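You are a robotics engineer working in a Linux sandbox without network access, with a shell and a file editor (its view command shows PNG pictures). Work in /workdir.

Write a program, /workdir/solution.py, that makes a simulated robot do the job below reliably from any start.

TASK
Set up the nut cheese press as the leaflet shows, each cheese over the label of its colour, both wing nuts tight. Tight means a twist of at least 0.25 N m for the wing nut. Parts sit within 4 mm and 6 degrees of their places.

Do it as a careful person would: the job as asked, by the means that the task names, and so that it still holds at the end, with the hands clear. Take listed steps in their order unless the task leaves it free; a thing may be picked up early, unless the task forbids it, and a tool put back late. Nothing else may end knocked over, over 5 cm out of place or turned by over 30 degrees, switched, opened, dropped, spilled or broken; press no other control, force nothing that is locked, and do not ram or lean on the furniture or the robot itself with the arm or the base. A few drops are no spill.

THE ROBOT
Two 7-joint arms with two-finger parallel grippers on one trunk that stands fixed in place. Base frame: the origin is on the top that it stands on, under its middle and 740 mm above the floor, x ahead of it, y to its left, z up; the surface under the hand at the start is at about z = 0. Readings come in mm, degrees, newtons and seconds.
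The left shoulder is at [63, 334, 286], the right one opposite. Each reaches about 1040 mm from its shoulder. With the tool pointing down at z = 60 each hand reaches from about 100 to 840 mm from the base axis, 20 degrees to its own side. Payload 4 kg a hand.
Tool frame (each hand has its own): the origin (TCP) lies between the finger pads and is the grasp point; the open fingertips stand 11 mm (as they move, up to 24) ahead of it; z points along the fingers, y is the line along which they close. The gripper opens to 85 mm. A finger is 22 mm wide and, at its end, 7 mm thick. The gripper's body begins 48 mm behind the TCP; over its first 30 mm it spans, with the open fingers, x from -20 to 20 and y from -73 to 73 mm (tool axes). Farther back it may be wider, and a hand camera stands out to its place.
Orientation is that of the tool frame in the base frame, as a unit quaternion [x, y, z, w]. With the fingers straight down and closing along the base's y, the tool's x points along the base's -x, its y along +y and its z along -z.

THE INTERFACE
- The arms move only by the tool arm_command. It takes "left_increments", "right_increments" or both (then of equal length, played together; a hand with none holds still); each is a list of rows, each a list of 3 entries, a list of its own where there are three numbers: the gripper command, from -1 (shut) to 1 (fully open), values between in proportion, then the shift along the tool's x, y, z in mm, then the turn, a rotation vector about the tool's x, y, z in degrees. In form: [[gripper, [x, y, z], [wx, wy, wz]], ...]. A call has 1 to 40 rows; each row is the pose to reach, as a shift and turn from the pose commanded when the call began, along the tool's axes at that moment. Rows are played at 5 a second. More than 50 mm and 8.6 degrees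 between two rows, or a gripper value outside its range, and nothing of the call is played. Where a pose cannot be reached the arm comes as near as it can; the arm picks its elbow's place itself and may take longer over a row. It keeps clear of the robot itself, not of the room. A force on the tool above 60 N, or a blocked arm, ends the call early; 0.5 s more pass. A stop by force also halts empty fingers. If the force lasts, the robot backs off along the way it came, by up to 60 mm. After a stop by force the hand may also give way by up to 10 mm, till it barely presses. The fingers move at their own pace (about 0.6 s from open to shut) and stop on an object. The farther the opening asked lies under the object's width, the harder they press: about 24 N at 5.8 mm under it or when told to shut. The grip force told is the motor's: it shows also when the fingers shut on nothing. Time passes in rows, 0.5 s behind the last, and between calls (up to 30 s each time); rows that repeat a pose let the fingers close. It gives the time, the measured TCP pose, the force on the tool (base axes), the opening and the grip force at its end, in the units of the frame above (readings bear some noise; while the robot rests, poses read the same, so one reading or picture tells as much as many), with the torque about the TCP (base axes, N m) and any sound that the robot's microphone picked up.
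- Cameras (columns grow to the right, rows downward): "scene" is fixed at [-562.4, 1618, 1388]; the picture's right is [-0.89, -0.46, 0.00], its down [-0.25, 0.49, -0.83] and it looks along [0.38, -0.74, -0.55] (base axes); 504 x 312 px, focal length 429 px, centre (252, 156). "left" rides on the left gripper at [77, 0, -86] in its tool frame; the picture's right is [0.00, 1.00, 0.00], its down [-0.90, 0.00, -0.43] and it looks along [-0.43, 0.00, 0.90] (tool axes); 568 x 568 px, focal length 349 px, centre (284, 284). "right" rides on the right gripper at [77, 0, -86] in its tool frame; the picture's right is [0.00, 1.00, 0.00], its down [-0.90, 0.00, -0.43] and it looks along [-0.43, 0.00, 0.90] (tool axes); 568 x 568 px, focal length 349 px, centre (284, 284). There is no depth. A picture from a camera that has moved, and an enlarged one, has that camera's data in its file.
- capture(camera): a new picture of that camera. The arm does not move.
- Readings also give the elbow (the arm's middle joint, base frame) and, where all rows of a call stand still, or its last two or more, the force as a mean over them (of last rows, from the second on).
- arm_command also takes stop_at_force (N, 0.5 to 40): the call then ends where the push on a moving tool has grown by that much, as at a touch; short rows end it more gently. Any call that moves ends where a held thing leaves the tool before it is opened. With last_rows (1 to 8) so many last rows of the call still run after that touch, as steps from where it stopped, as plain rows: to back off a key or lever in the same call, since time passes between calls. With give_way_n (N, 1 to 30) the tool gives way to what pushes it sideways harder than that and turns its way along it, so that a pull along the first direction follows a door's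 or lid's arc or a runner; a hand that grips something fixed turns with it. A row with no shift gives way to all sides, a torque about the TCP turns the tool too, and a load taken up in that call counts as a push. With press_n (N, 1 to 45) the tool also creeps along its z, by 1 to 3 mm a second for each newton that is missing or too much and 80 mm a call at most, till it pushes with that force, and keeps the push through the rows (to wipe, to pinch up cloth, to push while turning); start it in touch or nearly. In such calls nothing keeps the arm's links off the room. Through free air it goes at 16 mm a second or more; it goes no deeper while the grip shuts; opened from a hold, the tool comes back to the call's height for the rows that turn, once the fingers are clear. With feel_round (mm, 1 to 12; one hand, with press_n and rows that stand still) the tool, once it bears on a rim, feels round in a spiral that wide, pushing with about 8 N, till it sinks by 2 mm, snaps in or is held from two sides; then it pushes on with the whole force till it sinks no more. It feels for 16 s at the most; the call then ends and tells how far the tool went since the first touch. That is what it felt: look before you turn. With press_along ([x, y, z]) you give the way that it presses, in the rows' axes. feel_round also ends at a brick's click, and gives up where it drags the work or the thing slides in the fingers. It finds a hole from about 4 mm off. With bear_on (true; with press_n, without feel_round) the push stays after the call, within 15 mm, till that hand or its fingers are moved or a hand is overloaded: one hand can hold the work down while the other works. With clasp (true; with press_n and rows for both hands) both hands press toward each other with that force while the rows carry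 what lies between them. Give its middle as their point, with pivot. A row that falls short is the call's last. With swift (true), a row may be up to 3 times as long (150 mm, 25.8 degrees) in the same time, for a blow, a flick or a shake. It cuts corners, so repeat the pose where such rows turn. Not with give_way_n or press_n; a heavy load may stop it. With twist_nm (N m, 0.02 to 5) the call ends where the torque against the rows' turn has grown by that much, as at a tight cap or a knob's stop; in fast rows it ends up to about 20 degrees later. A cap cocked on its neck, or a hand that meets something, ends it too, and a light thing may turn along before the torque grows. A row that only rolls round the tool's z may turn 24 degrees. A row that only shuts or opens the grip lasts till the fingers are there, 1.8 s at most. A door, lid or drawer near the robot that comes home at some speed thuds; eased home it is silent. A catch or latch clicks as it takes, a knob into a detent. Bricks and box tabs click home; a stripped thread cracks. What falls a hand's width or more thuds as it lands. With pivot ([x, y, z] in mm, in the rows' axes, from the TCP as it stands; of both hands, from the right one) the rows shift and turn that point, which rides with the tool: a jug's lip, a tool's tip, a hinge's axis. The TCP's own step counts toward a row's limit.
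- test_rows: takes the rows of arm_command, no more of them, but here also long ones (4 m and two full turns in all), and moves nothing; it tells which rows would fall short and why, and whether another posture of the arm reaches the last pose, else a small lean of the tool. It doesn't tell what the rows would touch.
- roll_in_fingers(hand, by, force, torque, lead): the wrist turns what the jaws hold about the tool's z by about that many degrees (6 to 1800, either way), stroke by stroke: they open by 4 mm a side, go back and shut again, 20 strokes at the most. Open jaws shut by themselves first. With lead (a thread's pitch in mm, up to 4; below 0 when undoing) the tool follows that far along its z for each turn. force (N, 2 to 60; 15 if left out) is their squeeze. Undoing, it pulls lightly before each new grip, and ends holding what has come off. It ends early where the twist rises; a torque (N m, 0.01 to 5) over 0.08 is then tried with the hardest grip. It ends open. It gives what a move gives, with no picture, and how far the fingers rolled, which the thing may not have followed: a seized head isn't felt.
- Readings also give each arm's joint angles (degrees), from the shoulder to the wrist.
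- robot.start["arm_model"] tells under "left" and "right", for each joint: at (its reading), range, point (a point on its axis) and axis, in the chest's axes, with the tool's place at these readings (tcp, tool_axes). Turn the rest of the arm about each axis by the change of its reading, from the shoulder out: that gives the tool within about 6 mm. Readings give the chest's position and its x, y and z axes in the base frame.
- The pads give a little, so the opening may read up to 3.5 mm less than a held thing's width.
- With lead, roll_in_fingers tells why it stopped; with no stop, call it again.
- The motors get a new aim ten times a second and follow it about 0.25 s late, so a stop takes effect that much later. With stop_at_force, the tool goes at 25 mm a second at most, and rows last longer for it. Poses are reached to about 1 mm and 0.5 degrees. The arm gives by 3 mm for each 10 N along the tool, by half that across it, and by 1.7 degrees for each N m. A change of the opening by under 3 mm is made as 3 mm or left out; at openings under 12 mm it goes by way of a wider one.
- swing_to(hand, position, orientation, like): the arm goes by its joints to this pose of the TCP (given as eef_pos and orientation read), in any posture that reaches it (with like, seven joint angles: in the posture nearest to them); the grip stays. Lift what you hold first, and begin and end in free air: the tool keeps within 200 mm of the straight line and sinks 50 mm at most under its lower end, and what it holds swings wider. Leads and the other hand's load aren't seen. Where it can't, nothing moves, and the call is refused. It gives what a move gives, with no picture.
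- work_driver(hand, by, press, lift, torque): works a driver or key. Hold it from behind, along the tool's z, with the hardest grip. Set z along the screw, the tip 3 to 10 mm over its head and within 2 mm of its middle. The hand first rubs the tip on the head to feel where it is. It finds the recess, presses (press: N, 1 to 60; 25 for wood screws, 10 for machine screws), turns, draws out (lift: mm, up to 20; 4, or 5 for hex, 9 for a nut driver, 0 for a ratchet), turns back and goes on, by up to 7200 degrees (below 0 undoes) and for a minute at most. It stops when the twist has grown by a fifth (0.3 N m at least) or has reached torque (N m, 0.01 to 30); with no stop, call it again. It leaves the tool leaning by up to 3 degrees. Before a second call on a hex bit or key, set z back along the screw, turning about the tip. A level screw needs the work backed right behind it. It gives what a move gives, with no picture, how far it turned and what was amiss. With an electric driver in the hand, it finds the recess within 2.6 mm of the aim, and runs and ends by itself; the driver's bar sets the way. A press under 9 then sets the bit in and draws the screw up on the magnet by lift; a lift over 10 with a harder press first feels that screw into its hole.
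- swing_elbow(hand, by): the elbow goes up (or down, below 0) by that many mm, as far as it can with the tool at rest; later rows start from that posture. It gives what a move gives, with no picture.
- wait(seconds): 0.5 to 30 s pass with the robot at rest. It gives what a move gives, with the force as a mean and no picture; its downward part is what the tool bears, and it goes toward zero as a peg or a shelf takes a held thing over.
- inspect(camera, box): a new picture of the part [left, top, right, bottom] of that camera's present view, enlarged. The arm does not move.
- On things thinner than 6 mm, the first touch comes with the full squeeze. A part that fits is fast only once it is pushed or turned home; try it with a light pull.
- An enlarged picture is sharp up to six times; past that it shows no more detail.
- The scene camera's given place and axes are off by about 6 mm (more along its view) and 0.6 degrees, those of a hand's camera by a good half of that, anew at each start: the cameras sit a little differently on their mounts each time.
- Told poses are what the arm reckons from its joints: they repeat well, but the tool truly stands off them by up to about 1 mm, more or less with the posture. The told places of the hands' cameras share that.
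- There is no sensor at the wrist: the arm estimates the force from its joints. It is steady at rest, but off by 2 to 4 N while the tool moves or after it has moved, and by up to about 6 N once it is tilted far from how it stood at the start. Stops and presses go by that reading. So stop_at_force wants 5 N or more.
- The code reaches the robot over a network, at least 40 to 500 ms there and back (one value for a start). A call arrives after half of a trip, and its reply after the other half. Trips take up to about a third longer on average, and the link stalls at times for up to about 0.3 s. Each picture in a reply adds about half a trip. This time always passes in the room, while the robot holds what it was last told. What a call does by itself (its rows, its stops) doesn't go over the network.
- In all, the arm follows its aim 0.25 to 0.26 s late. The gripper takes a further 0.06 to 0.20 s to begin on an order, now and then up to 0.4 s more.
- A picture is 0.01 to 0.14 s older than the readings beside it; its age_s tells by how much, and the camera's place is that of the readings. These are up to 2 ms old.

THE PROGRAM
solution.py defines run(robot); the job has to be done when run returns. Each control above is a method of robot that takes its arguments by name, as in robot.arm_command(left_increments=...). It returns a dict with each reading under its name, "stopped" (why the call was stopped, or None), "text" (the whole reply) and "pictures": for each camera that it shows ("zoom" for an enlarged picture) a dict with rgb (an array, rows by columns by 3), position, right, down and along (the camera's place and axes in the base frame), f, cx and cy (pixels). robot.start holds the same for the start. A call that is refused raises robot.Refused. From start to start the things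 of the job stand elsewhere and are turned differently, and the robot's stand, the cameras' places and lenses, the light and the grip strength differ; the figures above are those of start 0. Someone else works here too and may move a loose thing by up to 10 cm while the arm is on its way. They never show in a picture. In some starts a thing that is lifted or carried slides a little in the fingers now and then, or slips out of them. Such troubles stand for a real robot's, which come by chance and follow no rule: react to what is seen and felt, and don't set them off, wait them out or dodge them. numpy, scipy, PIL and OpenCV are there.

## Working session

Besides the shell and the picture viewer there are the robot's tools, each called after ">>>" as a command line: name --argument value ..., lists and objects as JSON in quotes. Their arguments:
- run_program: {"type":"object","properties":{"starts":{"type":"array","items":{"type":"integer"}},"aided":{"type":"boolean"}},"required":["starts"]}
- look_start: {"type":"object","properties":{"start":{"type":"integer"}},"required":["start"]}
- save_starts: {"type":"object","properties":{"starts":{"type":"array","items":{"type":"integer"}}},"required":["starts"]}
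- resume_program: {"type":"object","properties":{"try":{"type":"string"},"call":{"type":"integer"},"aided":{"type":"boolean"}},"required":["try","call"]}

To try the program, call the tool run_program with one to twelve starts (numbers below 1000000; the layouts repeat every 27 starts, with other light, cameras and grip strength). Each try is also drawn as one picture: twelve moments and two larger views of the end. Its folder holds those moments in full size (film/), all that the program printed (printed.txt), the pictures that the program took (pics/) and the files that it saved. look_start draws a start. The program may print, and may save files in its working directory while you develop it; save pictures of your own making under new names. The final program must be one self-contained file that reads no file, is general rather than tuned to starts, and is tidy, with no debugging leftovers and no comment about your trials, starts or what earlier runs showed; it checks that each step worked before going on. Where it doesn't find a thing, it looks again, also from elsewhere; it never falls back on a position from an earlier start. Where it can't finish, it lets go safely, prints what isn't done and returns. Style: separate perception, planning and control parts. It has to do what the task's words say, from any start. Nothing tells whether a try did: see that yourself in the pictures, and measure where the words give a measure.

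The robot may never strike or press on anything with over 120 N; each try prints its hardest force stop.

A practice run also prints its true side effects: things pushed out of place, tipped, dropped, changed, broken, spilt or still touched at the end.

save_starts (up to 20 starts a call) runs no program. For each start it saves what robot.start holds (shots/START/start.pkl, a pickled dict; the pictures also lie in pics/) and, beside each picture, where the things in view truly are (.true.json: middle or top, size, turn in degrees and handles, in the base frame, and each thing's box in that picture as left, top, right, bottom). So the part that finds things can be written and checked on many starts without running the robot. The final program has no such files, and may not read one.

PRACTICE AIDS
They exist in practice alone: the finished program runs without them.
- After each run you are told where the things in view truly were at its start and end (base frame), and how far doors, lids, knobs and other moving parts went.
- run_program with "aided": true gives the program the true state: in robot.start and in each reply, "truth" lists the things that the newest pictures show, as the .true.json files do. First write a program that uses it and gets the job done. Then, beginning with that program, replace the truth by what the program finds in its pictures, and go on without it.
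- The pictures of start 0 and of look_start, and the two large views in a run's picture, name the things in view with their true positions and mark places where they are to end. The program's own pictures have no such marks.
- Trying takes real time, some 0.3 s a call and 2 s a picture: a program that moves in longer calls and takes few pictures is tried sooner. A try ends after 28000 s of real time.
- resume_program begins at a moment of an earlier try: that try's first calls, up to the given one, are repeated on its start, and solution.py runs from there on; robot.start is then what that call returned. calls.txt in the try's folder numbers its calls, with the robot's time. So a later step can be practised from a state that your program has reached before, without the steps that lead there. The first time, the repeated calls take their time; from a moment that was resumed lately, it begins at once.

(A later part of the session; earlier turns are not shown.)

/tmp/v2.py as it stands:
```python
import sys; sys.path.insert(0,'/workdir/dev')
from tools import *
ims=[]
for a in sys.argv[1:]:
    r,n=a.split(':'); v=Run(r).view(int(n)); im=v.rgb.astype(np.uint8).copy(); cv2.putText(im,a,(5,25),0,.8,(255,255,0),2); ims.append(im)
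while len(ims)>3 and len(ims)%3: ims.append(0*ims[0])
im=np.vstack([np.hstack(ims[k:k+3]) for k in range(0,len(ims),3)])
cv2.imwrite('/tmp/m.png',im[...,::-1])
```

```bash
cd /workdir; tail -30 runs/044_start164/log.txt; for d in runs/044_start*; do echo $d; grep "follow" $d/log.txt | tail -3; done
```

```text
#396 find slab 0.23 [357.54  -3.2    0.  ] [ 0.    0.   96.12] 0.23
#396    peak 0.26323354 392.00 4.00
#396 find slab 0.29 [392.29   3.55   0.  ] [ 0.    0.   95.91] 0.29
#396    peak 0.2628702 384.00 -28.00
#396 find slab 0.51 [383.58 -26.49   0.  ] [ 0.    0.   95.99] 0.51
#396    peak 0.26245457 360.00 8.00
#396 find slab 0.21 [361.27   8.9    0.  ] [  0.     0.   100.28] 0.21
#396    peak 0.2554901 372.00 -24.00
#396 find slab 0.30 [371.87 -27.99   0.  ] [ 0.    0.   96.03] 0.30
#396 sought slab 0.51 [383.58 -26.49  77.75] 0.00 
#396 grasp wing nut 0.00 [ 394.52 -141.65  171.41  299.52   -0.     -0.  ]
#397    l t=903.1 n=10 [419.9 379.3 229.5 120.1   0.1  -0.1] e [-0.1 -0.7 -0.5] [ 0.1 -0.1  0.1] w 85.20 0.00 F [ 1.1 -1.2 -1.7] Tz 0.08 sw -3 q7 72 
#398    r t=905.5 n=8 [ 392.8 -141.4  230.7  299.1    0.1    0.1] e [-1.72  0.25 -0.71] [ 0.1  0.1 -0.4] w 34.00 0.00 F [-1.  -1.4  0.1] Tz -0.05 sw -3 q7 88 
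#399 follow wing nut 0.61 [ 396.19 -141.78  144.29] [ 1.67 -0.13  0.  ]  122.07
#400    r t=906.9 n=1 [ 396.3 -142.1  197.6  302.2    0.1    0.1] e [-1.62 -0.07 -0.52] [ 0.1  0.1 -0.3] w 34.00 0.00 F [-1.4  1.4 -0.9] Tz 0.00 sw -3 q7 91 
#401    r t=908.7 n=6 [ 396.3 -142.1  171.3  302.1    0.1    0.1] e [-1.51 -0.39 -0.64] [ 0.1  0.1 -0.4] w 34.00 0.00 F [-0.3  0.9  0.1] Tz -0.07 sw -3 q7 92 stop_at_force
#402    r t=909.9 n=1 [ 396.  -142.3  171.3  302.1    0.1    0.1] e [-1.81 -0.59 -0.64] [ 0.1  0.1 -0.4] w 17.20 26.40 F [-0.5  0.4 -0.4] Tz -0.09 sw -3 q7 92 
#402 nut [ 396.19 -141.78  144.29] 122.07 [0. 0. 0.]
#403    r t=912.3 n=25 [ 395.4 -141.4  171.3  268.9    0.     0.3] e [-2.41  0.31 -0.01] [  0.4   0.1 146.3] w 17.60 26.60 F [-1.1  1.4  0.1] Tz -0.31 sw -0 q7 61 twist_nm stopped in row 7 (right hand): the torque grew by the amount asked; the commanded pose is now the measured one
#404    r t=913.6 n=2 [ 396.2 -142.4  171.2  269.4    0.     0.3] e [ 0.8 -1.  -0.1] [0.  0.  0.5] w 52.80 0.00 F [-0.8  1.3 -0.2] Tz -0.23 sw -0 q7 62 
#405    r t=915.0 n=1 [ 395.6 -142.1  171.4  269.4    0.     0.3] e [ 0.2 -0.7  0.1] [0.  0.  0.5] w 17.60 26.50 F [ 0.4  0.5 -0.4] Tz -0.29 sw -0 q7 62 
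#406    r t=916.5 n=11 [ 395.6 -141.8  171.4  267.1    0.     0.5] e [ 0.2 -0.4  0.1] [ 0.1  0.2 13.2] w 17.60 26.40 F [0.1 0.8 0.5] Tz -0.19 sw 0 q7 60 twist_nm stopped in row 4 (right hand): the torque grew by the amount asked; the commanded pose is now the measured one
#407    r t=918.2 n=4 [ 395.1 -141.9  226.2  267.2    0.     0.3] e [-0.5 -0.1 -0.2] [-0.  -0.2  0.2] w 51.60 0.10 F [-0.7  0.2 -0.2] Tz -0.18 sw -0 q7 59 
#408    r t=921.8 n=14 [384.8 -26.3 249.5 180.1  -0.   -0. ] e [-0.45  0.31 -0.5 ] [-0.  -0.   0.1] w 85.20 0.00 F [-0.6  0.2  0. ] Tz -0.06 sw 5 q7 -37 
#409 follow bar 0.78 [383.94 -25.43 101.3 ] [-1.31  1.18  0.  ]  96.59
#409 follow wing nut 0.67 [ 395.31 -141.85  144.29] [ 0.   -2.33  0.  ]  119.38
#409 follow wing nut 0.23 [368.    85.1  142.36] [-1.31 -0.4   0.  ]  128.79
#410    l t=923.7 n=1 [419.9 379.3 229.5 120.    0.2  -0.1] e [-0.1 -0.7 -0.5] [ 0.2 -0.1 -0. ] w 85.20 0.10 F [ 1.1 -1.2 -1.7] Tz 0.07 sw -3 q7 72 
#411    r t=926.6 n=11 [ 420.2 -380.9  229.8  180.1   -0.    -0. ] e [ 0.2 -0.9 -0.2] [-0.  -0.   0.1] w 85.20 0.10 F [-2.6  0.1  0. ] Tz -0.04 sw 7 q7 17 
#411 real 2288 s
runs/044_start159
#393 follow bar 0.80 [345.15 -19.77 101.3 ] [-0.3  -1.57  0.  ]  90.28
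#393 follow wing nut 0.69 [ 344.66 -137.36  145.06] [0.05 0.15 0.  ]  -77.92
#393 follow wing nut 0.70 [344.28  96.44 144.17] [0.46 1.34 0.  ]  2.23
runs/044_start160
#378 follow bar 0.83 [345.61 -19.37 101.3 ] [ 2.78 -0.17  0.  ]  89.76
#378 follow wing nut 0.75 [ 344.57 -135.65  147.58] [-2.37 -0.06  0.  ]  121.87
#378 follow wing nut 0.72 [345.41  96.36 146.65] [ 1.8  -1.93  0.  ]  145.65
runs/044_start161
#379 follow bar 0.79 [372.09 -10.42 101.3 ] [ 0.16 -0.3   0.  ]  95.55
#379 follow wing nut 0.72 [ 382.6  -126.94  146.25] [0.34 0.54 0.  ]  118.64
#379 follow wing nut 0.54 [360.08 103.99 145.55] [-2.21  3.    0.  ]  142.23
runs/044_start162
#398 follow bar 0.81 [382.08 -24.02 101.3 ] [-0.11 -0.16  0.  ]  82.52
#398 follow wing nut 0.74 [ 365.37 -139.65  144.95] [-0.42 -1.26  0.  ]  -60.53
#398 follow wing nut 0.71 [396.35  91.23 146.11] [0.55 0.87 0.  ]  173.12
runs/044_start163
#366 follow bar 0.81 [344.49 -20.95 101.3 ] [ 2.32 -0.7   0.  ]  90.01
#366 follow wing nut 0.70 [ 344.35 -135.18  148.47] [-2.06  0.7   0.  ]  -58.21
#366 follow wing nut 0.70 [344.21  93.72 147.01] [-0.12 -2.73  0.  ]  145.79
runs/044_start164
#409 follow bar 0.78 [383.94 -25.43 101.3 ] [-1.31  1.18  0.  ]  96.59
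#409 follow wing nut 0.67 [ 395.31 -141.85  144.29] [ 0.   -2.33  0.  ]  119.38
#409 follow wing nut 0.23 [368.    85.1  142.36] [-1.31 -0.4   0.  ]  128.79
runs/044_start165
#411 follow bar 0.83 [345.42 -19.49 101.3 ] [ 0.86 -1.94  0.  ]  89.53
#411 follow wing nut 0.76 [ 345.14 -135.07  148.19] [0.37 2.5  0.  ]  -59.49
#411 follow wing nut 0.75 [345.87  96.33 146.38] [ 0.51 -1.22  0.  ]  143.49
runs/044_start166
#380 follow bar 0.85 [344.57 -18.43 101.3 ] [ 1.31 -1.39  0.  ]  89.82
#380 follow wing nut 0.76 [ 343.09 -135.71  145.75] [-0.56  0.94  0.  ]  125.81
#380 follow wing nut 0.70 [343.25  98.29 143.5 ] [-2.26  1.17  0.  ]  128.04
runs/044_start167
#396 follow bar 0.77 [350.66 -21.16 101.3 ] [-0.14 -2.72  0.  ]  87.22
#396 follow wing nut 0.70 [ 345.65 -137.51  146.22] [1.   3.01 0.  ]  -40.91
#396 follow wing nut 0.51 [355.84  94.31 144.9 ] [-2.09  0.11  0.  ]  -24.19
runs/044_start168
#368 follow bar 0.81 [360.04 -18.12 101.3 ] [-0.44  2.02  0.  ]  86.81
#368 follow wing nut 0.71 [ 352.56 -134.11  145.95] [-0.57 -2.74  0.  ]  -54.29
#368 follow wing nut 0.43 [365.31  99.32 144.12] [-1.27  2.46  0.  ]  95.97
runs/044_start169
#370 follow bar 0.84 [344.13 -19.7  101.3 ] [ 1.56 -0.21  0.  ]  90.09
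#370 follow wing nut 0.74 [ 343.9  -135.86  146.99] [-1.76  0.61  0.  ]  -58.02
#370 follow wing nut 0.74 [342.96  96.36 145.86] [ 0.73 -1.46  0.  ]  154.12
runs/044_start170
#373 follow bar 0.82 [344.94 -19.46 101.3 ] [ 1.56 -1.42  0.  ]  89.78
#373 follow wing nut 0.73 [ 343.91 -135.14  147.64] [-1.18  1.65  0.  ]  -60.23
#373 follow wing nut 0.67 [344.49  95.26 146.61] [-0.52 -2.66  0.  ]  147.64
```

```bash
cd /workdir; cat dev/src/7_job.py
```

```text
# =========================================================================================== job

class PressMoved(Mishap):
    """The press has to be found anew."""


class GiveUp(Exception):
    """The job cannot be finished."""


class Seat(collections.namedtuple('Seat', 'base place entry')):
    """Where a part goes: the part that it is aligned with, its place in that part's frame, and how far above
    that place it first meets its guide."""

    @property
    def pose(self):
        return levelled(self.base.pose @ rigid(self.place))


# Stances from which each hand surveys its side of the counter, further ones for what those don't show,
# the areas that it searches, and what it is to find there.
SURVEYS = {'left': [(450, -10, 280, 0, 0, 10), (270, -20, 200, 0, 0, -10), (410, 280, 265, 90, 0, 0),
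                    (385, 290, 200, 170, 0, 0), (350, 280, 135, 250, 0, 0)],
           'right': [(420, -340, 265, 70, 0, 0), (420, -360, 265, 170, 0, 0), (380, -330, 195, 270, 0, 0),
                     (340, -320, 135, 200, 0, 0)]}
SECOND_LOOKS = {'left': [(440, 380, 220, 200, 0, 0), (450, 170, 220, 120, 0, 0), (420, -40, 250, 60, 0, 0),
                         (260, 40, 230, 20, 0, 0)],
                'right': [(450, -440, 200, 150, 0, 0), (450, -220, 200, 230, 0, 0), (430, 0, 250, 290, 0, 0),
                          (260, -90, 230, 330, 0, 0)]}
AREAS = {'left': [(170, -180), (560, 480)], 'right': [(170, -570), (600, 200)]}
PARTS = {'left': [('drip pan', PAN, 1), ('slab', SLAB, 1), ('drain plate', PLATE, 3), ('mould', MOULD, 3)],
         'right': [('bar', BAR, 1), ('plunger', PLUNGER, 3), ('cheese', CHEESE, 3), ('spring', SPRING, 2),
                   ('wing nut', NUT, 2)]}

# Before a part goes on a rod it is held to one side, so that the camera sees the rod's end.
ASIDE = {BAR: (0, 34, 0), SPRING: (-8, 12, -8), NUT: (-8, 14, -8)}
NUT_START, PITCH = 153.7, 1.25
TWIST, PROOF_TWIST = 0.45, 0.35     # N m: to tighten a nut with, and to try it with afterwards


class Job:
    def __init__(self, robot):
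        self.left, self.right = Arm(robot, 'left'), Arm(robot, 'right')
        self.scene = Scene()
        self.labels, self.tight = None, []

    @property
    def slab(self):
        return self.scene.press[0]

    # ---- getting about

    def travel(self, arm, goal, opening=None):
        """Take the hand and its load to the goal, with room for the load to slide down in the fingers."""
        other = self.right if arm is self.left else self.left
        if abs(other.pose[1, 3] - goal[1, 3]) < 280 and abs(other.pose[1, 3]) < 370:
            self.park(other)
        if not arm.load:
            arm.unwind()
        opening = arm.opening if opening is None else opening
        extra = apply(inverse(arm.hold), arm.load.shape.skin) + 7 * UP if arm.load else hand_points(round(opening))
        route = plan_route(self.scene.terrain(arm.load), arm.side, arm.aim, goal,
                           np.vstack([hand_points(round(arm.width)), extra]), arm.load is not None)
        stopped = arm.play(route, [arm.opening] * min(2, len(route) - 1) + [opening] * max(1, len(route) - 2))
        if stopped or (arm.load and not arm.holding):
            raise Mishap(stopped or f'the {arm.load.name} slipped out')
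        if np.linalg.norm((arm.pose - goal)[:3, 3]) > 12:
            raise Mishap('the arm has fallen short')
        arm.raise_elbow()

    def look_from(self, arm, poses):
        """Views from the poses, or from as near to them as the hand gets."""
        views = []
        for pose in poses:
            try:
                self.travel(arm, pose, 85)
            except Mishap as mishap:
                self.recover(mishap)
            views.append(arm.look())
        return views

    def park(self, arm):
        yaw = np.clip(arm.yaw, 60, 300)
        self.travel(arm, hand_pose((420, 380 * np.sign(SHOULDERS[arm.side][1]), 230, yaw, 0, 0)))

    def arm_for(self, thing):
        """The arm whose side the thing belongs to, unless it lies too far over on the other."""
        on_the_left = any(shape is thing.shape for _, shape, _ in PARTS['left'])
        return self.left if thing.middle[1] > (-150 if on_the_left else 170) else self.right

    # ---- finding things

    def survey(self):
        """Find all the parts and read the labels."""
        middle_views = []
        for arm, shapes in ((self.left, (PLATE, MOULD)), (self.right, (CHEESE, PLUNGER))):
            area, views = AREAS[arm.side], self.look_from(arm, map(hand_pose, SURVEYS[arm.side]))
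            arm.mount = calibrate(views[-4:], shapes, area)
            for view in views:
                view.set_mount(arm.mount)
            middle_views = middle_views or views[:2]
            self.scene.add_tray(views, (370, 300 * np.sign(SHOULDERS[arm.side][1])) + np.array([[-90], [90]]),
                                with_rails=arm is self.right)
            for thorough in (False, True):
                missing = [name for name, shape, count in PARTS[arm.side] if not self.scene.discover(
                    name, shape, count, views + middle_views * (shape is SPRING), area, thorough)]
                if missing and not thorough:
                    views = views[-2:] + self.look_from(arm, map(hand_pose, SECOND_LOOKS[arm.side]))
            if missing:
                raise GiveUp(f'I cannot find every {missing[0]}')
        self.scene.press = self.scene.all(SLAB)
        self.labels = read_labels(self.slab, middle_views[1:], [])
        if self.labels is None:
            fronts = [hand_pose((*self.slab.middle[:2] - (75, aside), 190, 20, 0, -10)) for aside in (-50, 50)]
            self.labels = read_labels(self.slab, self.look_from(self.left, fronts), self.scene.besides(self.slab))
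        log('labels', self.labels, [t.tint for t in self.scene.all(CHEESE)])  #DEV
        if self.labels is None:
            raise GiveUp('I cannot read the labels')

    def outlooks(self, thing):
        """Views in which to search for a thing, each set with the area to search; from near at first, then all over."""
        for height, reach in ((150, 120), (250, 240)):
            arm = self.arm_for(thing)
            poses = viewpoints(self.scene.terrain(), arm.side, thing.middle, thing.middle[2] / 3 + height, arm.yaw)
            if poses:
                yield self.look_from(arm, poses), thing.middle[:2] + np.array([[-reach], [reach]])
        for arm in sorted((self.left, self.right), key=lambda arm: arm is not self.arm_for(thing)):
            for stance in SECOND_LOOKS[arm.side]:
                poses = viewpoints(self.scene.terrain(), arm.side, stance[:2], stance[2], arm.yaw)
                if poses:
                    yield self.look_from(arm, poses), stance[:2] + np.array([[-160], [160]])

    def relocate(self, thing, seat=None):
        """Look for a thing that is not where it was; tell whether it turns out to sit on the seat.

        A mould may have given way within its play, and a cheese that is down in it is bedded by its plunger.
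        """
        into_mould = bool(seat) and seat.base.shape is MOULD
        for views, area in self.outlooks(thing):
            if into_mould:
                self.scene.follow(seat.base, views)
            if seat and self.scene.sits(thing, seat.pose, views):
                return True
            if self.scene.seek(thing, views, area):
                return into_mould and sunk_in(thing, seat.base)
        raise GiveUp(f'I have lost the {thing.name}')

    def sight_rods(self, arm):
        """Correct the place and the turn of the press from a near view of each rod's end."""
        def over(rod):
            return hand_pose((*apply(self.slab.pose, (rod, 0, ROD_TOP + 40)), np.clip(arm.yaw, 90, 270), 0, 0))

        for _ in range(2):
            if all(self.scene.follow_rod(*self.look_from(arm, [over(rod)])) for rod in RODS[::-1]):
                break
            self.relocate(self.slab)

    def sight(self, seat, part, view):
        """Correct the place of the seat from a picture of it; a long part in the hand hides too much for fine work.

        The part that bears the seat has some play, so the aim is drawn a little toward its due place on the slab.
        """
        if part.shape in ASIDE and self.scene.follow_rod(view):
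            return
        slab_seen = self.scene.follow(self.slab, [view], trust=3 * (part.shape in (PAN, BAR)))
        due = seat.pose
        if seat.base is not self.slab and self.scene.follow(seat.base, [view]):
            pull = 0.7 * slab_seen * (due - seat.pose)[:3, 3]
            self.scene.move(self.slab, shifted(self.slab.pose, unit(pull) * min(np.linalg.norm(pull), 0.8)))
        elif not slab_seen:
            raise PressMoved('the press is not where it was')

    # ---- taking and placing

    def take(self, arm, part, grip, destinations):
        """Grasp the part so that it can be let go at one of the destinations; tell whether there is room for that."""
        sought = []
        for _ in range(4):
            terrain = ROOM if part in self.scene.press else self.scene.terrain(part)
            tool = plan_grasp(terrain, arm.side, part, grip, destinations, arm.yaw)
            if tool is None:
                return False
            hold, before = inverse(part.pose) @ tool, part.middle
            self.travel(arm, shifted(tool, max(60, part.shape.radius) * UP), grip.approach)
            view = arm.look()
            if not self.scene.follow(part, [view]):
                raise (PressMoved if part in self.scene.press else Mishap)(f'the {part.name} is not where it was')
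            strays = [stray for stray in self.scene.strays(view) if stray not in sought]
            for stray in strays:
                self.relocate(stray)
            sought += strays
            if not strays and np.linalg.norm(part.middle - before) < 3:
                break
        else:
            raise Mishap('things do not stay in their places')
        tool = part.pose @ hold
        gap = (tool - arm.pose)[:3, 3]
        arm.play(arm.line(nudged(arm.aim, gap + 26 * UP, turn_of(tool @ inverse(arm.pose))[2] * UP)))
        gap = (tool - arm.pose)[:3, 3]
        if arm.lower(-gap[2], gap[:2], step=5) and arm.pose[2, 3] > tool[2, 3] + 2:
            raise Mishap(f'the fingers met something at the {part.name}')
        if not arm.close_on(part, grip):
            raise Mishap(f'the fingers missed the {part.name}')
        return True

    def look_at_load(self, arm):
        """See how the load sits in the fingers.  Returns the view."""
        part, view = arm.load, arm.look()
        if not arm.holding:
            raise Mishap(f'the {part.name} slipped out')
        seen = as_held(part, view, self.scene.besides(part))
        log('held', part.name, seen.fit, arm.pose[:3, :3].T @ (seen.middle - part.middle), turn_of(inverse(part.pose) @ seen.pose), truth_gap(seen))  #DEV
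        if seen.fit < 0.3:
            raise Mishap(f'I cannot make out the {part.name} in the fingers')
        part.fit = seen.fit
        if seen.fit > GOOD_FIT:
            part.pose, arm.hold = seen.pose, inverse(seen.pose) @ arm.pose
        return view

    def carry(self, arm, seat):
        """Bring the load upright over its seat, and look at both."""
        part = arm.load
        for _ in range(3 if part.shape in ASIDE else 2):
            destination, yaw = self.release_pose(arm, part, seat), arm.yaw
            if part.shape is NUT:
                yaw = bearing(destination[:3, 3] - SHOULDERS[arm.side]) + 270
            tool = plan_release(self.scene.terrain(part), arm.side, part.shape, arm.grip, destination, arm.hold, yaw)
            if tool is None:
                raise Mishap(f'the {part.name} cannot be set down as it is held')
            above = seat.pose[2, 3] + seat.entry + CLEARANCE - destination[2, 3]
            self.travel(arm, shifted(tool @ rigid(ASIDE.get(part.shape, (0, 0, 0))), above * UP))
            self.sight(seat, part, self.look_at_load(arm))
            if lean_of(part.pose) < (1.2 if part.shape is BAR else 2.5):
                break

    @staticmethod
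    def release_pose(arm, part, seat):
        """Where the part is let go: one that goes into a mould when the fingers are just over the rim, a nut
        turned so that the wrist is free to go on by half a turn."""
        if part.shape is NUT:
            return rigid(seat.pose[:3, 3], (bearing(seat.pose[:3, 3] - SHOULDERS[arm.side]) + 90) * UP)
        if seat.base.shape is MOULD:
            grip = GRIPS[part.shape]
            tips = apply(arm.hold, hand_points(round(grip.width)))[:, 2].min() if arm.load else grip.tips[0]
            return shifted(seat.pose, max(0, seat.entry - tips + 1.5) * UP)
        return seat.pose

    def align(self, arm, seat):
        """Bring the load from over its seat to just above the guide."""
        part = arm.load
        turn = wrapped(bearing(seat.pose[:3, 0]) - bearing(part.pose[:3, 0]), 180) * (part.shape in (PAN, BAR))
        for above in (CLEARANCE, 5)[part.shape not in ASIDE:]:
            gap = (seat.pose - part.pose)[:3, 3] + (seat.entry + above) * UP
            arm.play(arm.line(nudged(arm.aim, gap, turn * UP), 20))
            turn = 0
        log('entry', (seat.pose - part.pose)[:3, 3], wrapped(bearing(seat.pose[:3, 0]) - bearing(part.pose[:3, 0]), 180))  #DEV

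    @staticmethod
    def sink(arm, goal, step):
        """Lower the load gently to a pose right under it.  Returns by how much it has stopped short."""
        gap = (goal - arm.load.pose)[:3, 3]
        arm.lower(-gap[2], gap[:2], step)
        log('seat', arm.load.name, (goal - arm.load.pose)[:3, 3], arm.force)  #DEV
        return (arm.load.pose - goal)[2, 3]

    def insert(self, arm, seat, attempt):
        """Lower the load into its guide; tell whether it is in far enough to be let go.

        If it stops short it may have been pushed up in the fingers, so it is looked at and lowered once more.
        A spring that has been pushed askew is not on its rod.
        """
        part, tolerance = arm.load, min(4, seat.entry / 2.4)

        def is_down():
            return (part.pose - self.release_pose(arm, part, seat))[2, 3] <= tolerance

        def depth():
            return seat.entry - (part.pose - seat.pose)[2, 3]

        for _ in range(2):
            goal = self.release_pose(arm, part, seat)
            self.sink(arm, shifted(goal, -2 * np.allclose(goal, seat.pose) * UP), 5 if seat.entry > 20 else 3)
            if not is_down():
                self.look_at_load(arm)
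                if part.shape is SPRING and (lean_of(part.pose) > 10 or part.fit < GOOD_FIT):
                    return False
            if is_down() or depth() < 3:
                break
        if not is_down() and attempt and part.shape is not CHEESE:
            arm.feel_in(10)
        return is_down() or depth() > 12

    def thread_bar(self, arm, seat, attempt):
        """Work the bar down the rods, keeping it level; tell whether it is far enough down to be let go.

        If an end stays on top of its rod, the next attempt is aimed a little to one side, turning about the other.
        """
        bar, goal, reach = arm.load, shifted(seat.pose, (seat.entry - 10) * UP), 3
        for _ in range(4):
            if self.sink(arm, goal, 4) > 4:
                arm.feel_in(8, reach)
            self.look_at_load(arm)
            low, high = sorted(apply(bar.pose, grid(RODS, [0], [0])), key=lambda end: end[2])
            log('ends', low[2], high[2])  #DEV
            if not BAR_SEAT + 4 < high[2] < ROD_TOP - 5:
                break
            arm.play(arm.line(nudged(arm.aim, 0, righting(bar.pose), apply(inverse(arm.hold), BAR.middle))))
            goal, reach = shifted(bar.pose, (BAR_SEAT - 2 - bar.pose[2, 3]) * UP), 1.5
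        if low[2] < ROD_TOP - 5 <= high[2]:
            turn = 0.45 * (attempt + 1) * (-1) ** attempt
            self.scene.move(self.slab, nudged(self.slab.pose, 0, turn * UP, apply(inverse(self.slab.pose), low)))
        return high[2] < ROD_TOP - 12

    def start_nut(self, arm, seat, attempt):
        """Set the nut on its rod and give it half a turn; tell whether the thread has taken."""
        self.sink(arm, shifted(seat.pose, -2 * UP), 3)
        if attempt > 1:
            arm.feel_in(8)
        turns = [nudged(arm.aim, 0, -turn * UP, inverse(arm.hold)[:3, 3]) for turn in np.linspace(7.5, 180, 24)]
        arm.play(turns, press_n=5, twist_nm=TWIST)
        return arm.tug()

    def put(self, arm, seat):
        """Put the load on its seat and let go.  One that does not show plainly in the fingers gets one attempt."""
        part = arm.load
        engage = {BAR: self.thread_bar, NUT: self.start_nut}.get(part.shape, self.insert)
        for attempt in range(4):
            self.carry(arm, seat)
            self.align(arm, seat)
            if engage(arm, seat, attempt):
                return arm.let_go()
            if part.fit < GOOD_FIT:
                break
        raise Mishap(f'the {part.name} does not go on')

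    def set_aside(self, arm, spots=None):
        """Stand the load on one of the spots, or on a free place nearby."""
        part, terrain = arm.load, self.scene.terrain(arm.load)
        for lift, spot in itertools.product((0, 4, 10), spots or free_spots(terrain, part)):
            tool = plan_release(terrain, arm.side, part.shape, arm.grip, shifted(spot, lift * UP), arm.hold, arm.yaw)
            if tool is not None:
                self.travel(arm, shifted(tool, CLEARANCE * UP))
                arm.lower(CLEARANCE + 3)
                return arm.let_go()
        raise Mishap(f'I find no place for the {part.name}')

    def back_off(self, arm):
        """After a mishap: get the hand free and empty."""
        if arm.holding and arm.load not in self.scene.press:
            with contextlib.suppress(Mishap):
                return self.set_aside(arm)
            if arm.holding:
                arm.lower(arm.load.pose[2, 3])
        if arm.load:
            arm.let_go(30)
        else:
            arm.play(arm.line(shifted(arm.aim, 30 * UP), 15))

    def shift_aside(self, part):
        """Move a part to a free place; tell whether the fingers have room for that."""
        arm = self.arm_for(part)
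        try:
            for part.pose, grip, spots in makeshifts(self.scene, arm.side, part):
                if self.take(arm, part, grip, spots):
                    self.look_at_load(arm)
                    self.set_aside(arm, spots)
                    return True
            return False
        except Mishap as mishap:
            self.recover(mishap)
            self.relocate(part)
            return True

    def make_room(self, part, seat):
        """Deal with a part that cannot be taken as it has to be held: if it would be but for its loose
        neighbours, move one of those, and else the part itself."""
        arm, neighbours = self.arm_for(part), self.scene.neighbours(part)
        alone, goals = self.scene.terrain(part, *neighbours), [self.release_pose(arm, part, seat)]
        hemmed_in = (not unhandy(part)
                     and plan_grasp(alone, arm.side, part, GRIPS[part.shape], goals, arm.yaw) is not None)
        if not any(map(self.shift_aside, [*neighbours, part] if hemmed_in else [part, *neighbours])):
            raise Mishap(f'the fingers have no room at the {part.name}')

    def attempt(self, part, seat, again):
        """One go at getting the part on its seat; tell whether it sits there.

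        After a go that failed the part has to be looked for, and a long one may have pushed the press.
        """
        if again and self.relocate(part, part.shape is not NUT and seat):
            return True
        arm = self.arm_for(part)
        if part.shape is BAR or (again and part.shape is PAN):
            self.sight_rods(arm)
        if unhandy(part) or not self.take(arm, part, GRIPS[part.shape], [self.release_pose(arm, part, seat)]):
            self.make_room(part, seat)
            return False
        if part.shape is PAN:       # it has to pass between the rods, with little room at its ends
            self.look_at_load(arm)
        self.put(arm, seat)
        return part.shape is NUT or self.scene.sits(part, seat.pose, [arm.look()])

    def install(self, part, seat):
        """Get the part on its seat, whatever befalls it on the way."""
        log('=====', part.name)  #DEV
        for attempt in range(10):
            try:
                if self.attempt(part, seat, again=attempt > 0):
                    part.pose = part.pose if part.shape is NUT else seat.pose
                    return self.scene.press.append(part)
            except Mishap as mishap:
                self.recover(mishap)
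        raise GiveUp(f'the {part.name} will not go into its place')

    def recover(self, mishap):
        print('Trying again:', mishap)
        log('MISHAP', mishap)  #DEV
        for arm in (self.left, self.right):
            if arm.load or arm.pose[2, 3] < 200:
                self.back_off(arm)
        if isinstance(mishap, PressMoved):
            self.relocate(self.slab)

    def install_each(self, shape, seats):
        """Fill the seats, each with the nearest loose part of the shape.  Returns the parts."""
        for seat in seats:
            loose = [thing for thing in self.scene.all(shape) if thing not in self.scene.press]
            self.install(min(loose, key=lambda thing: np.linalg.norm(thing.middle - seat.pose[:3, 3])), seat)
        return self.scene.press[-len(seats):]

    # ---- the wing nuts

    @staticmethod
    def regrip(arm, nut, turn_back=0, shift=(0, 0, 0)):
        """Open the fingers wider than the wings, turn back, and take hold of the nut again."""
        arm.load = None
        arm.play([arm.aim] + arm.roll(-turn_back, 15, shift), GRIPS[NUT].release)
        arm.raise_elbow()
        if not arm.close_on(nut, GRIPS[NUT]):
            raise Mishap('the fingers missed the wing nut')

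    def screw(self, nut, strokes):
        """Turn a nut down by so many half turns at the most; tell whether it has come tight.

        A hand that is off the rod's axis is dragged across by twice that much in a half turn, which shows
        how to centre it for the next.  A rise of the twist counts only if a slow turn in a fresh grip meets it too.
        """
        arm, drag, tight = self.right, np.zeros(3), False
        nut.pose = levelled(nut.pose)
        if not self.take(arm, nut, GRIPS[NUT], [nut.pose]):
            raise Mishap('the wing nut is out of reach')
        for _ in range(strokes):
            if wrist_turn(arm.aim, arm.side) < 150:
                self.regrip(arm, nut, 180, drag * (0.4, 0.4, 0))
            start, near_seat = arm.pose, nut.pose[2, 3] < NUT_START - 5
            by = min(180, wrist_turn(arm.aim, arm.side) - 90)
            log('nut', nut.pose[:3, 3], bearing(nut.pose[:3, 0]), drag)  #DEV
            resisted = arm.play(arm.roll(by, 7.5 if near_seat else 15, sink=PITCH * by / 360), twist_nm=TWIST)
            drag = (arm.pose - start)[:3, 3] * (by > 150 and not resisted)
            if resisted:
                self.regrip(arm, nut)
                tight = 'torque' in (arm.play(arm.roll(15, 1.5), twist_nm=PROOF_TWIST) or '')
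                if tight:
                    break
        arm.let_go()
        if tight and nut.pose[2, 3] > NUT_START - 3:
            raise Mishap('the wing nut sticks before it is down')
        return tight

    def tighten(self, nuts):
        """Turn the nuts down by turns, so that the bar stays level, till both are tight."""
        for strokes, nut in itertools.product((10, 8, 8, 8, 8), nuts):
            try:
                if nut not in self.tight and self.screw(nut, strokes):
                    self.tight.append(nut)
            except Mishap as mishap:
                self.recover(mishap)
        if len(self.tight) < len(nuts):
            raise GiveUp('a wing nut does not come tight')

    def look_over(self, parts):
        """A last look at the press from above: the parts have to be where they were left."""
        views = self.look_from(self.right, [hand_pose((*self.slab.middle[:2], 250, 180, 0, 0))])
        for part in parts:
            if not self.scene.follow(part, views):
                raise GiveUp(f'I cannot see the {part.name} in its place')

    # ---- the leaflet's steps

    def assemble(self):
        self.survey()
        slab, cheeses = self.slab, matched(self.scene.all(CHEESE), self.labels)
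        pan, = self.install_each(PAN, [Seat(slab, (0, 0, 19), 4.2)])
        plates = self.install_each(PLATE, [Seat(pan, (x, 0, 4.3), 3.3) for x in SLOTS])
        moulds = self.install_each(MOULD, [Seat(plate, (0, 0, 8), 6) for plate in plates])
        for cheese, mould in zip(cheeses, moulds):
            self.install(cheese, Seat(mould, (0, 0, 6), 42))
        self.install_each(PLUNGER, [Seat(mould, (0, 0, 30), 18) for mould in moulds])
        bar, = self.install_each(BAR, [Seat(slab, (0, 0, BAR_SEAT), ROD_TOP - BAR_SEAT)])
        self.install_each(SPRING, [Seat(slab, (x, 0, 117), ROD_TOP - 117) for x in RODS])
        nuts = self.install_each(NUT, [Seat(slab, (x, 0, NUT_START), ROD_TOP - NUT_START) for x in RODS])
        self.tighten(nuts[::-1])
        self.look_over([bar, *nuts])

    def stand_clear(self):
        """Empty both hands, and then take them away from the work."""
        loaded = [arm for arm in (self.left, self.right) if arm.load]
        for step, arms in ((self.back_off, loaded), (self.park, (self.left, self.right))):
            for arm in arms:
                with contextlib.suppress(Mishap):
                    step(arm)

    def undone(self):
        loose = [thing.name for thing in self.scene.besides(*self.scene.press)] if self.labels is not None else ['all']
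        return f'parts not in place: {", ".join(loose) or "none"}; wing nuts not tight: {2 - len(self.tight)}'


def run(robot):
    job = Job(robot)
    try:
        job.assemble()
        print('The press is set up, with both wing nuts tight.')
    except (GiveUp, Mishap) as reason:
        print(f'Not done, as {reason} ({job.undone()})')
    finally:
        job.stand_clear()
```

```bash
cd /workdir; python /tmp/v2.py 044_start164:409 044_start168:368 044_start167:396 044_start161:379; grep -v "peak\| find \|[0-9] fallen " runs/044_start164/log.txt | grep -n "follow wing\|grasp wing\|sought\|MISHAP\|twist_nm stopped\|strays" | tail -50
```

```text
314:#220 grasp wing nut 2.19 [ 418.98 -335.91   31.12   90.58    0.      0.  ]
316:#222 follow wing nut 0.57 [ 419.12 -336.64    4.  ] [ 0.14 -0.73  0.  ]  90.04
333:#234 grasp wing nut 1.63 [ 419.58 -409.93   31.12   90.53    0.      0.  ]
335:#236 follow wing nut 0.60 [ 419.24 -410.71    4.  ] [-0.34 -0.79  0.  ]  90.35
353:#250 grasp wing nut 0.02 [370.58  88.96 179.78 142.37   0.     0.  ]
355:#252 follow wing nut 0.51 [371.12  90.17 152.66] [0.54 1.21 0.  ]  143.13
410:#296 grasp wing nut 0.48 [ 396.22 -139.94  178.9   119.61    0.      0.  ]
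413:#299 follow wing nut 0.60 [ 395.75 -140.07  151.78] [-0.46 -0.13  0.  ]  120.01
468:#343 grasp wing nut 0.47 [369.75  89.23 171.28 143.46   0.     0.  ]
470:#345 follow wing nut 0.59 [369.7   91.17 144.16] [-0.05  1.94  0.  ]  144.03
483:#356    r t=787.8 n=25 [370.5  89.3 170.6 160.3  -0.2   0.2] e [-0.26 -0.5   0.8 ] [-0.2  0.2 16.2] w 17.60 26.90 F [ 0.1  0.9 -1.5] Tz -0.24 sw 20 q7 -55 twist_nm stopped in row 24 (right hand): the torque grew by the amount asked; the commanded pose is now the measured one
492:#364    r t=805.6 n=25 [370.5  89.2 170.4 289.   -0.    0.2] e [ 0.   -0.1   0.42] [  0.5   0.3 143.7] w 18.00 26.90 F [-0.5  1.5 -0.7] Tz 0.18 sw -4 q7 53 twist_nm stopped in row 7 (right hand): the torque grew by the amount asked; the commanded pose is now the measured one
495:#367    r t=809.5 n=11 [370.4  89.3 170.4 288.8  -0.1   0.1] e [-0.1  0.1  0. ] [-0.  -0.1 14.8] w 18.00 26.10 F [-1.1  1.2 -0.5] Tz 0.25 sw -4 q7 53 twist_nm stopped in row 4 (right hand): the torque grew by the amount asked; the commanded pose is now the measured one
497:#368 grasp wing nut 0.22 [ 394.42 -137.53  171.41  299.6    -0.     -0.  ]
499:#370 follow wing nut 0.37 [ 393.92 -137.37  144.29] [-0.5   0.16  0.  ]  121.43
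500:#370 MISHAP the wing nut is not where it was
515:#396 sought slab 0.51 [383.58 -26.49  77.75] 0.00 
516:#396 grasp wing nut 0.00 [ 394.52 -141.65  171.41  299.52   -0.     -0.  ]
519:#399 follow wing nut 0.61 [ 396.19 -141.78  144.29] [ 1.67 -0.13  0.  ]  122.07
524:#403    r t=912.3 n=25 [ 395.4 -141.4  171.3  268.9    0.     0.3] e [-2.41  0.31 -0.01] [  0.4   0.1 146.3] w 17.60 26.60 F [-1.1  1.4  0.1] Tz -0.31 sw -0 q7 61 twist_nm stopped in row 7 (right hand): the torque grew by the amount asked; the commanded pose is now the measured one
527:#406    r t=916.5 n=11 [ 395.6 -141.8  171.4  267.1    0.     0.5] e [ 0.2 -0.4  0.1] [ 0.1  0.2 13.2] w 17.60 26.40 F [0.1 0.8 0.5] Tz -0.19 sw 0 q7 60 twist_nm stopped in row 4 (right hand): the torque grew by the amount asked; the commanded pose is now the measured one
531:#409 follow wing nut 0.67 [ 395.31 -141.85  144.29] [ 0.   -2.33  0.  ]  119.38
532:#409 follow wing nut 0.23 [368.    85.1  142.36] [-1.31 -0.4   0.  ]  128.79
```

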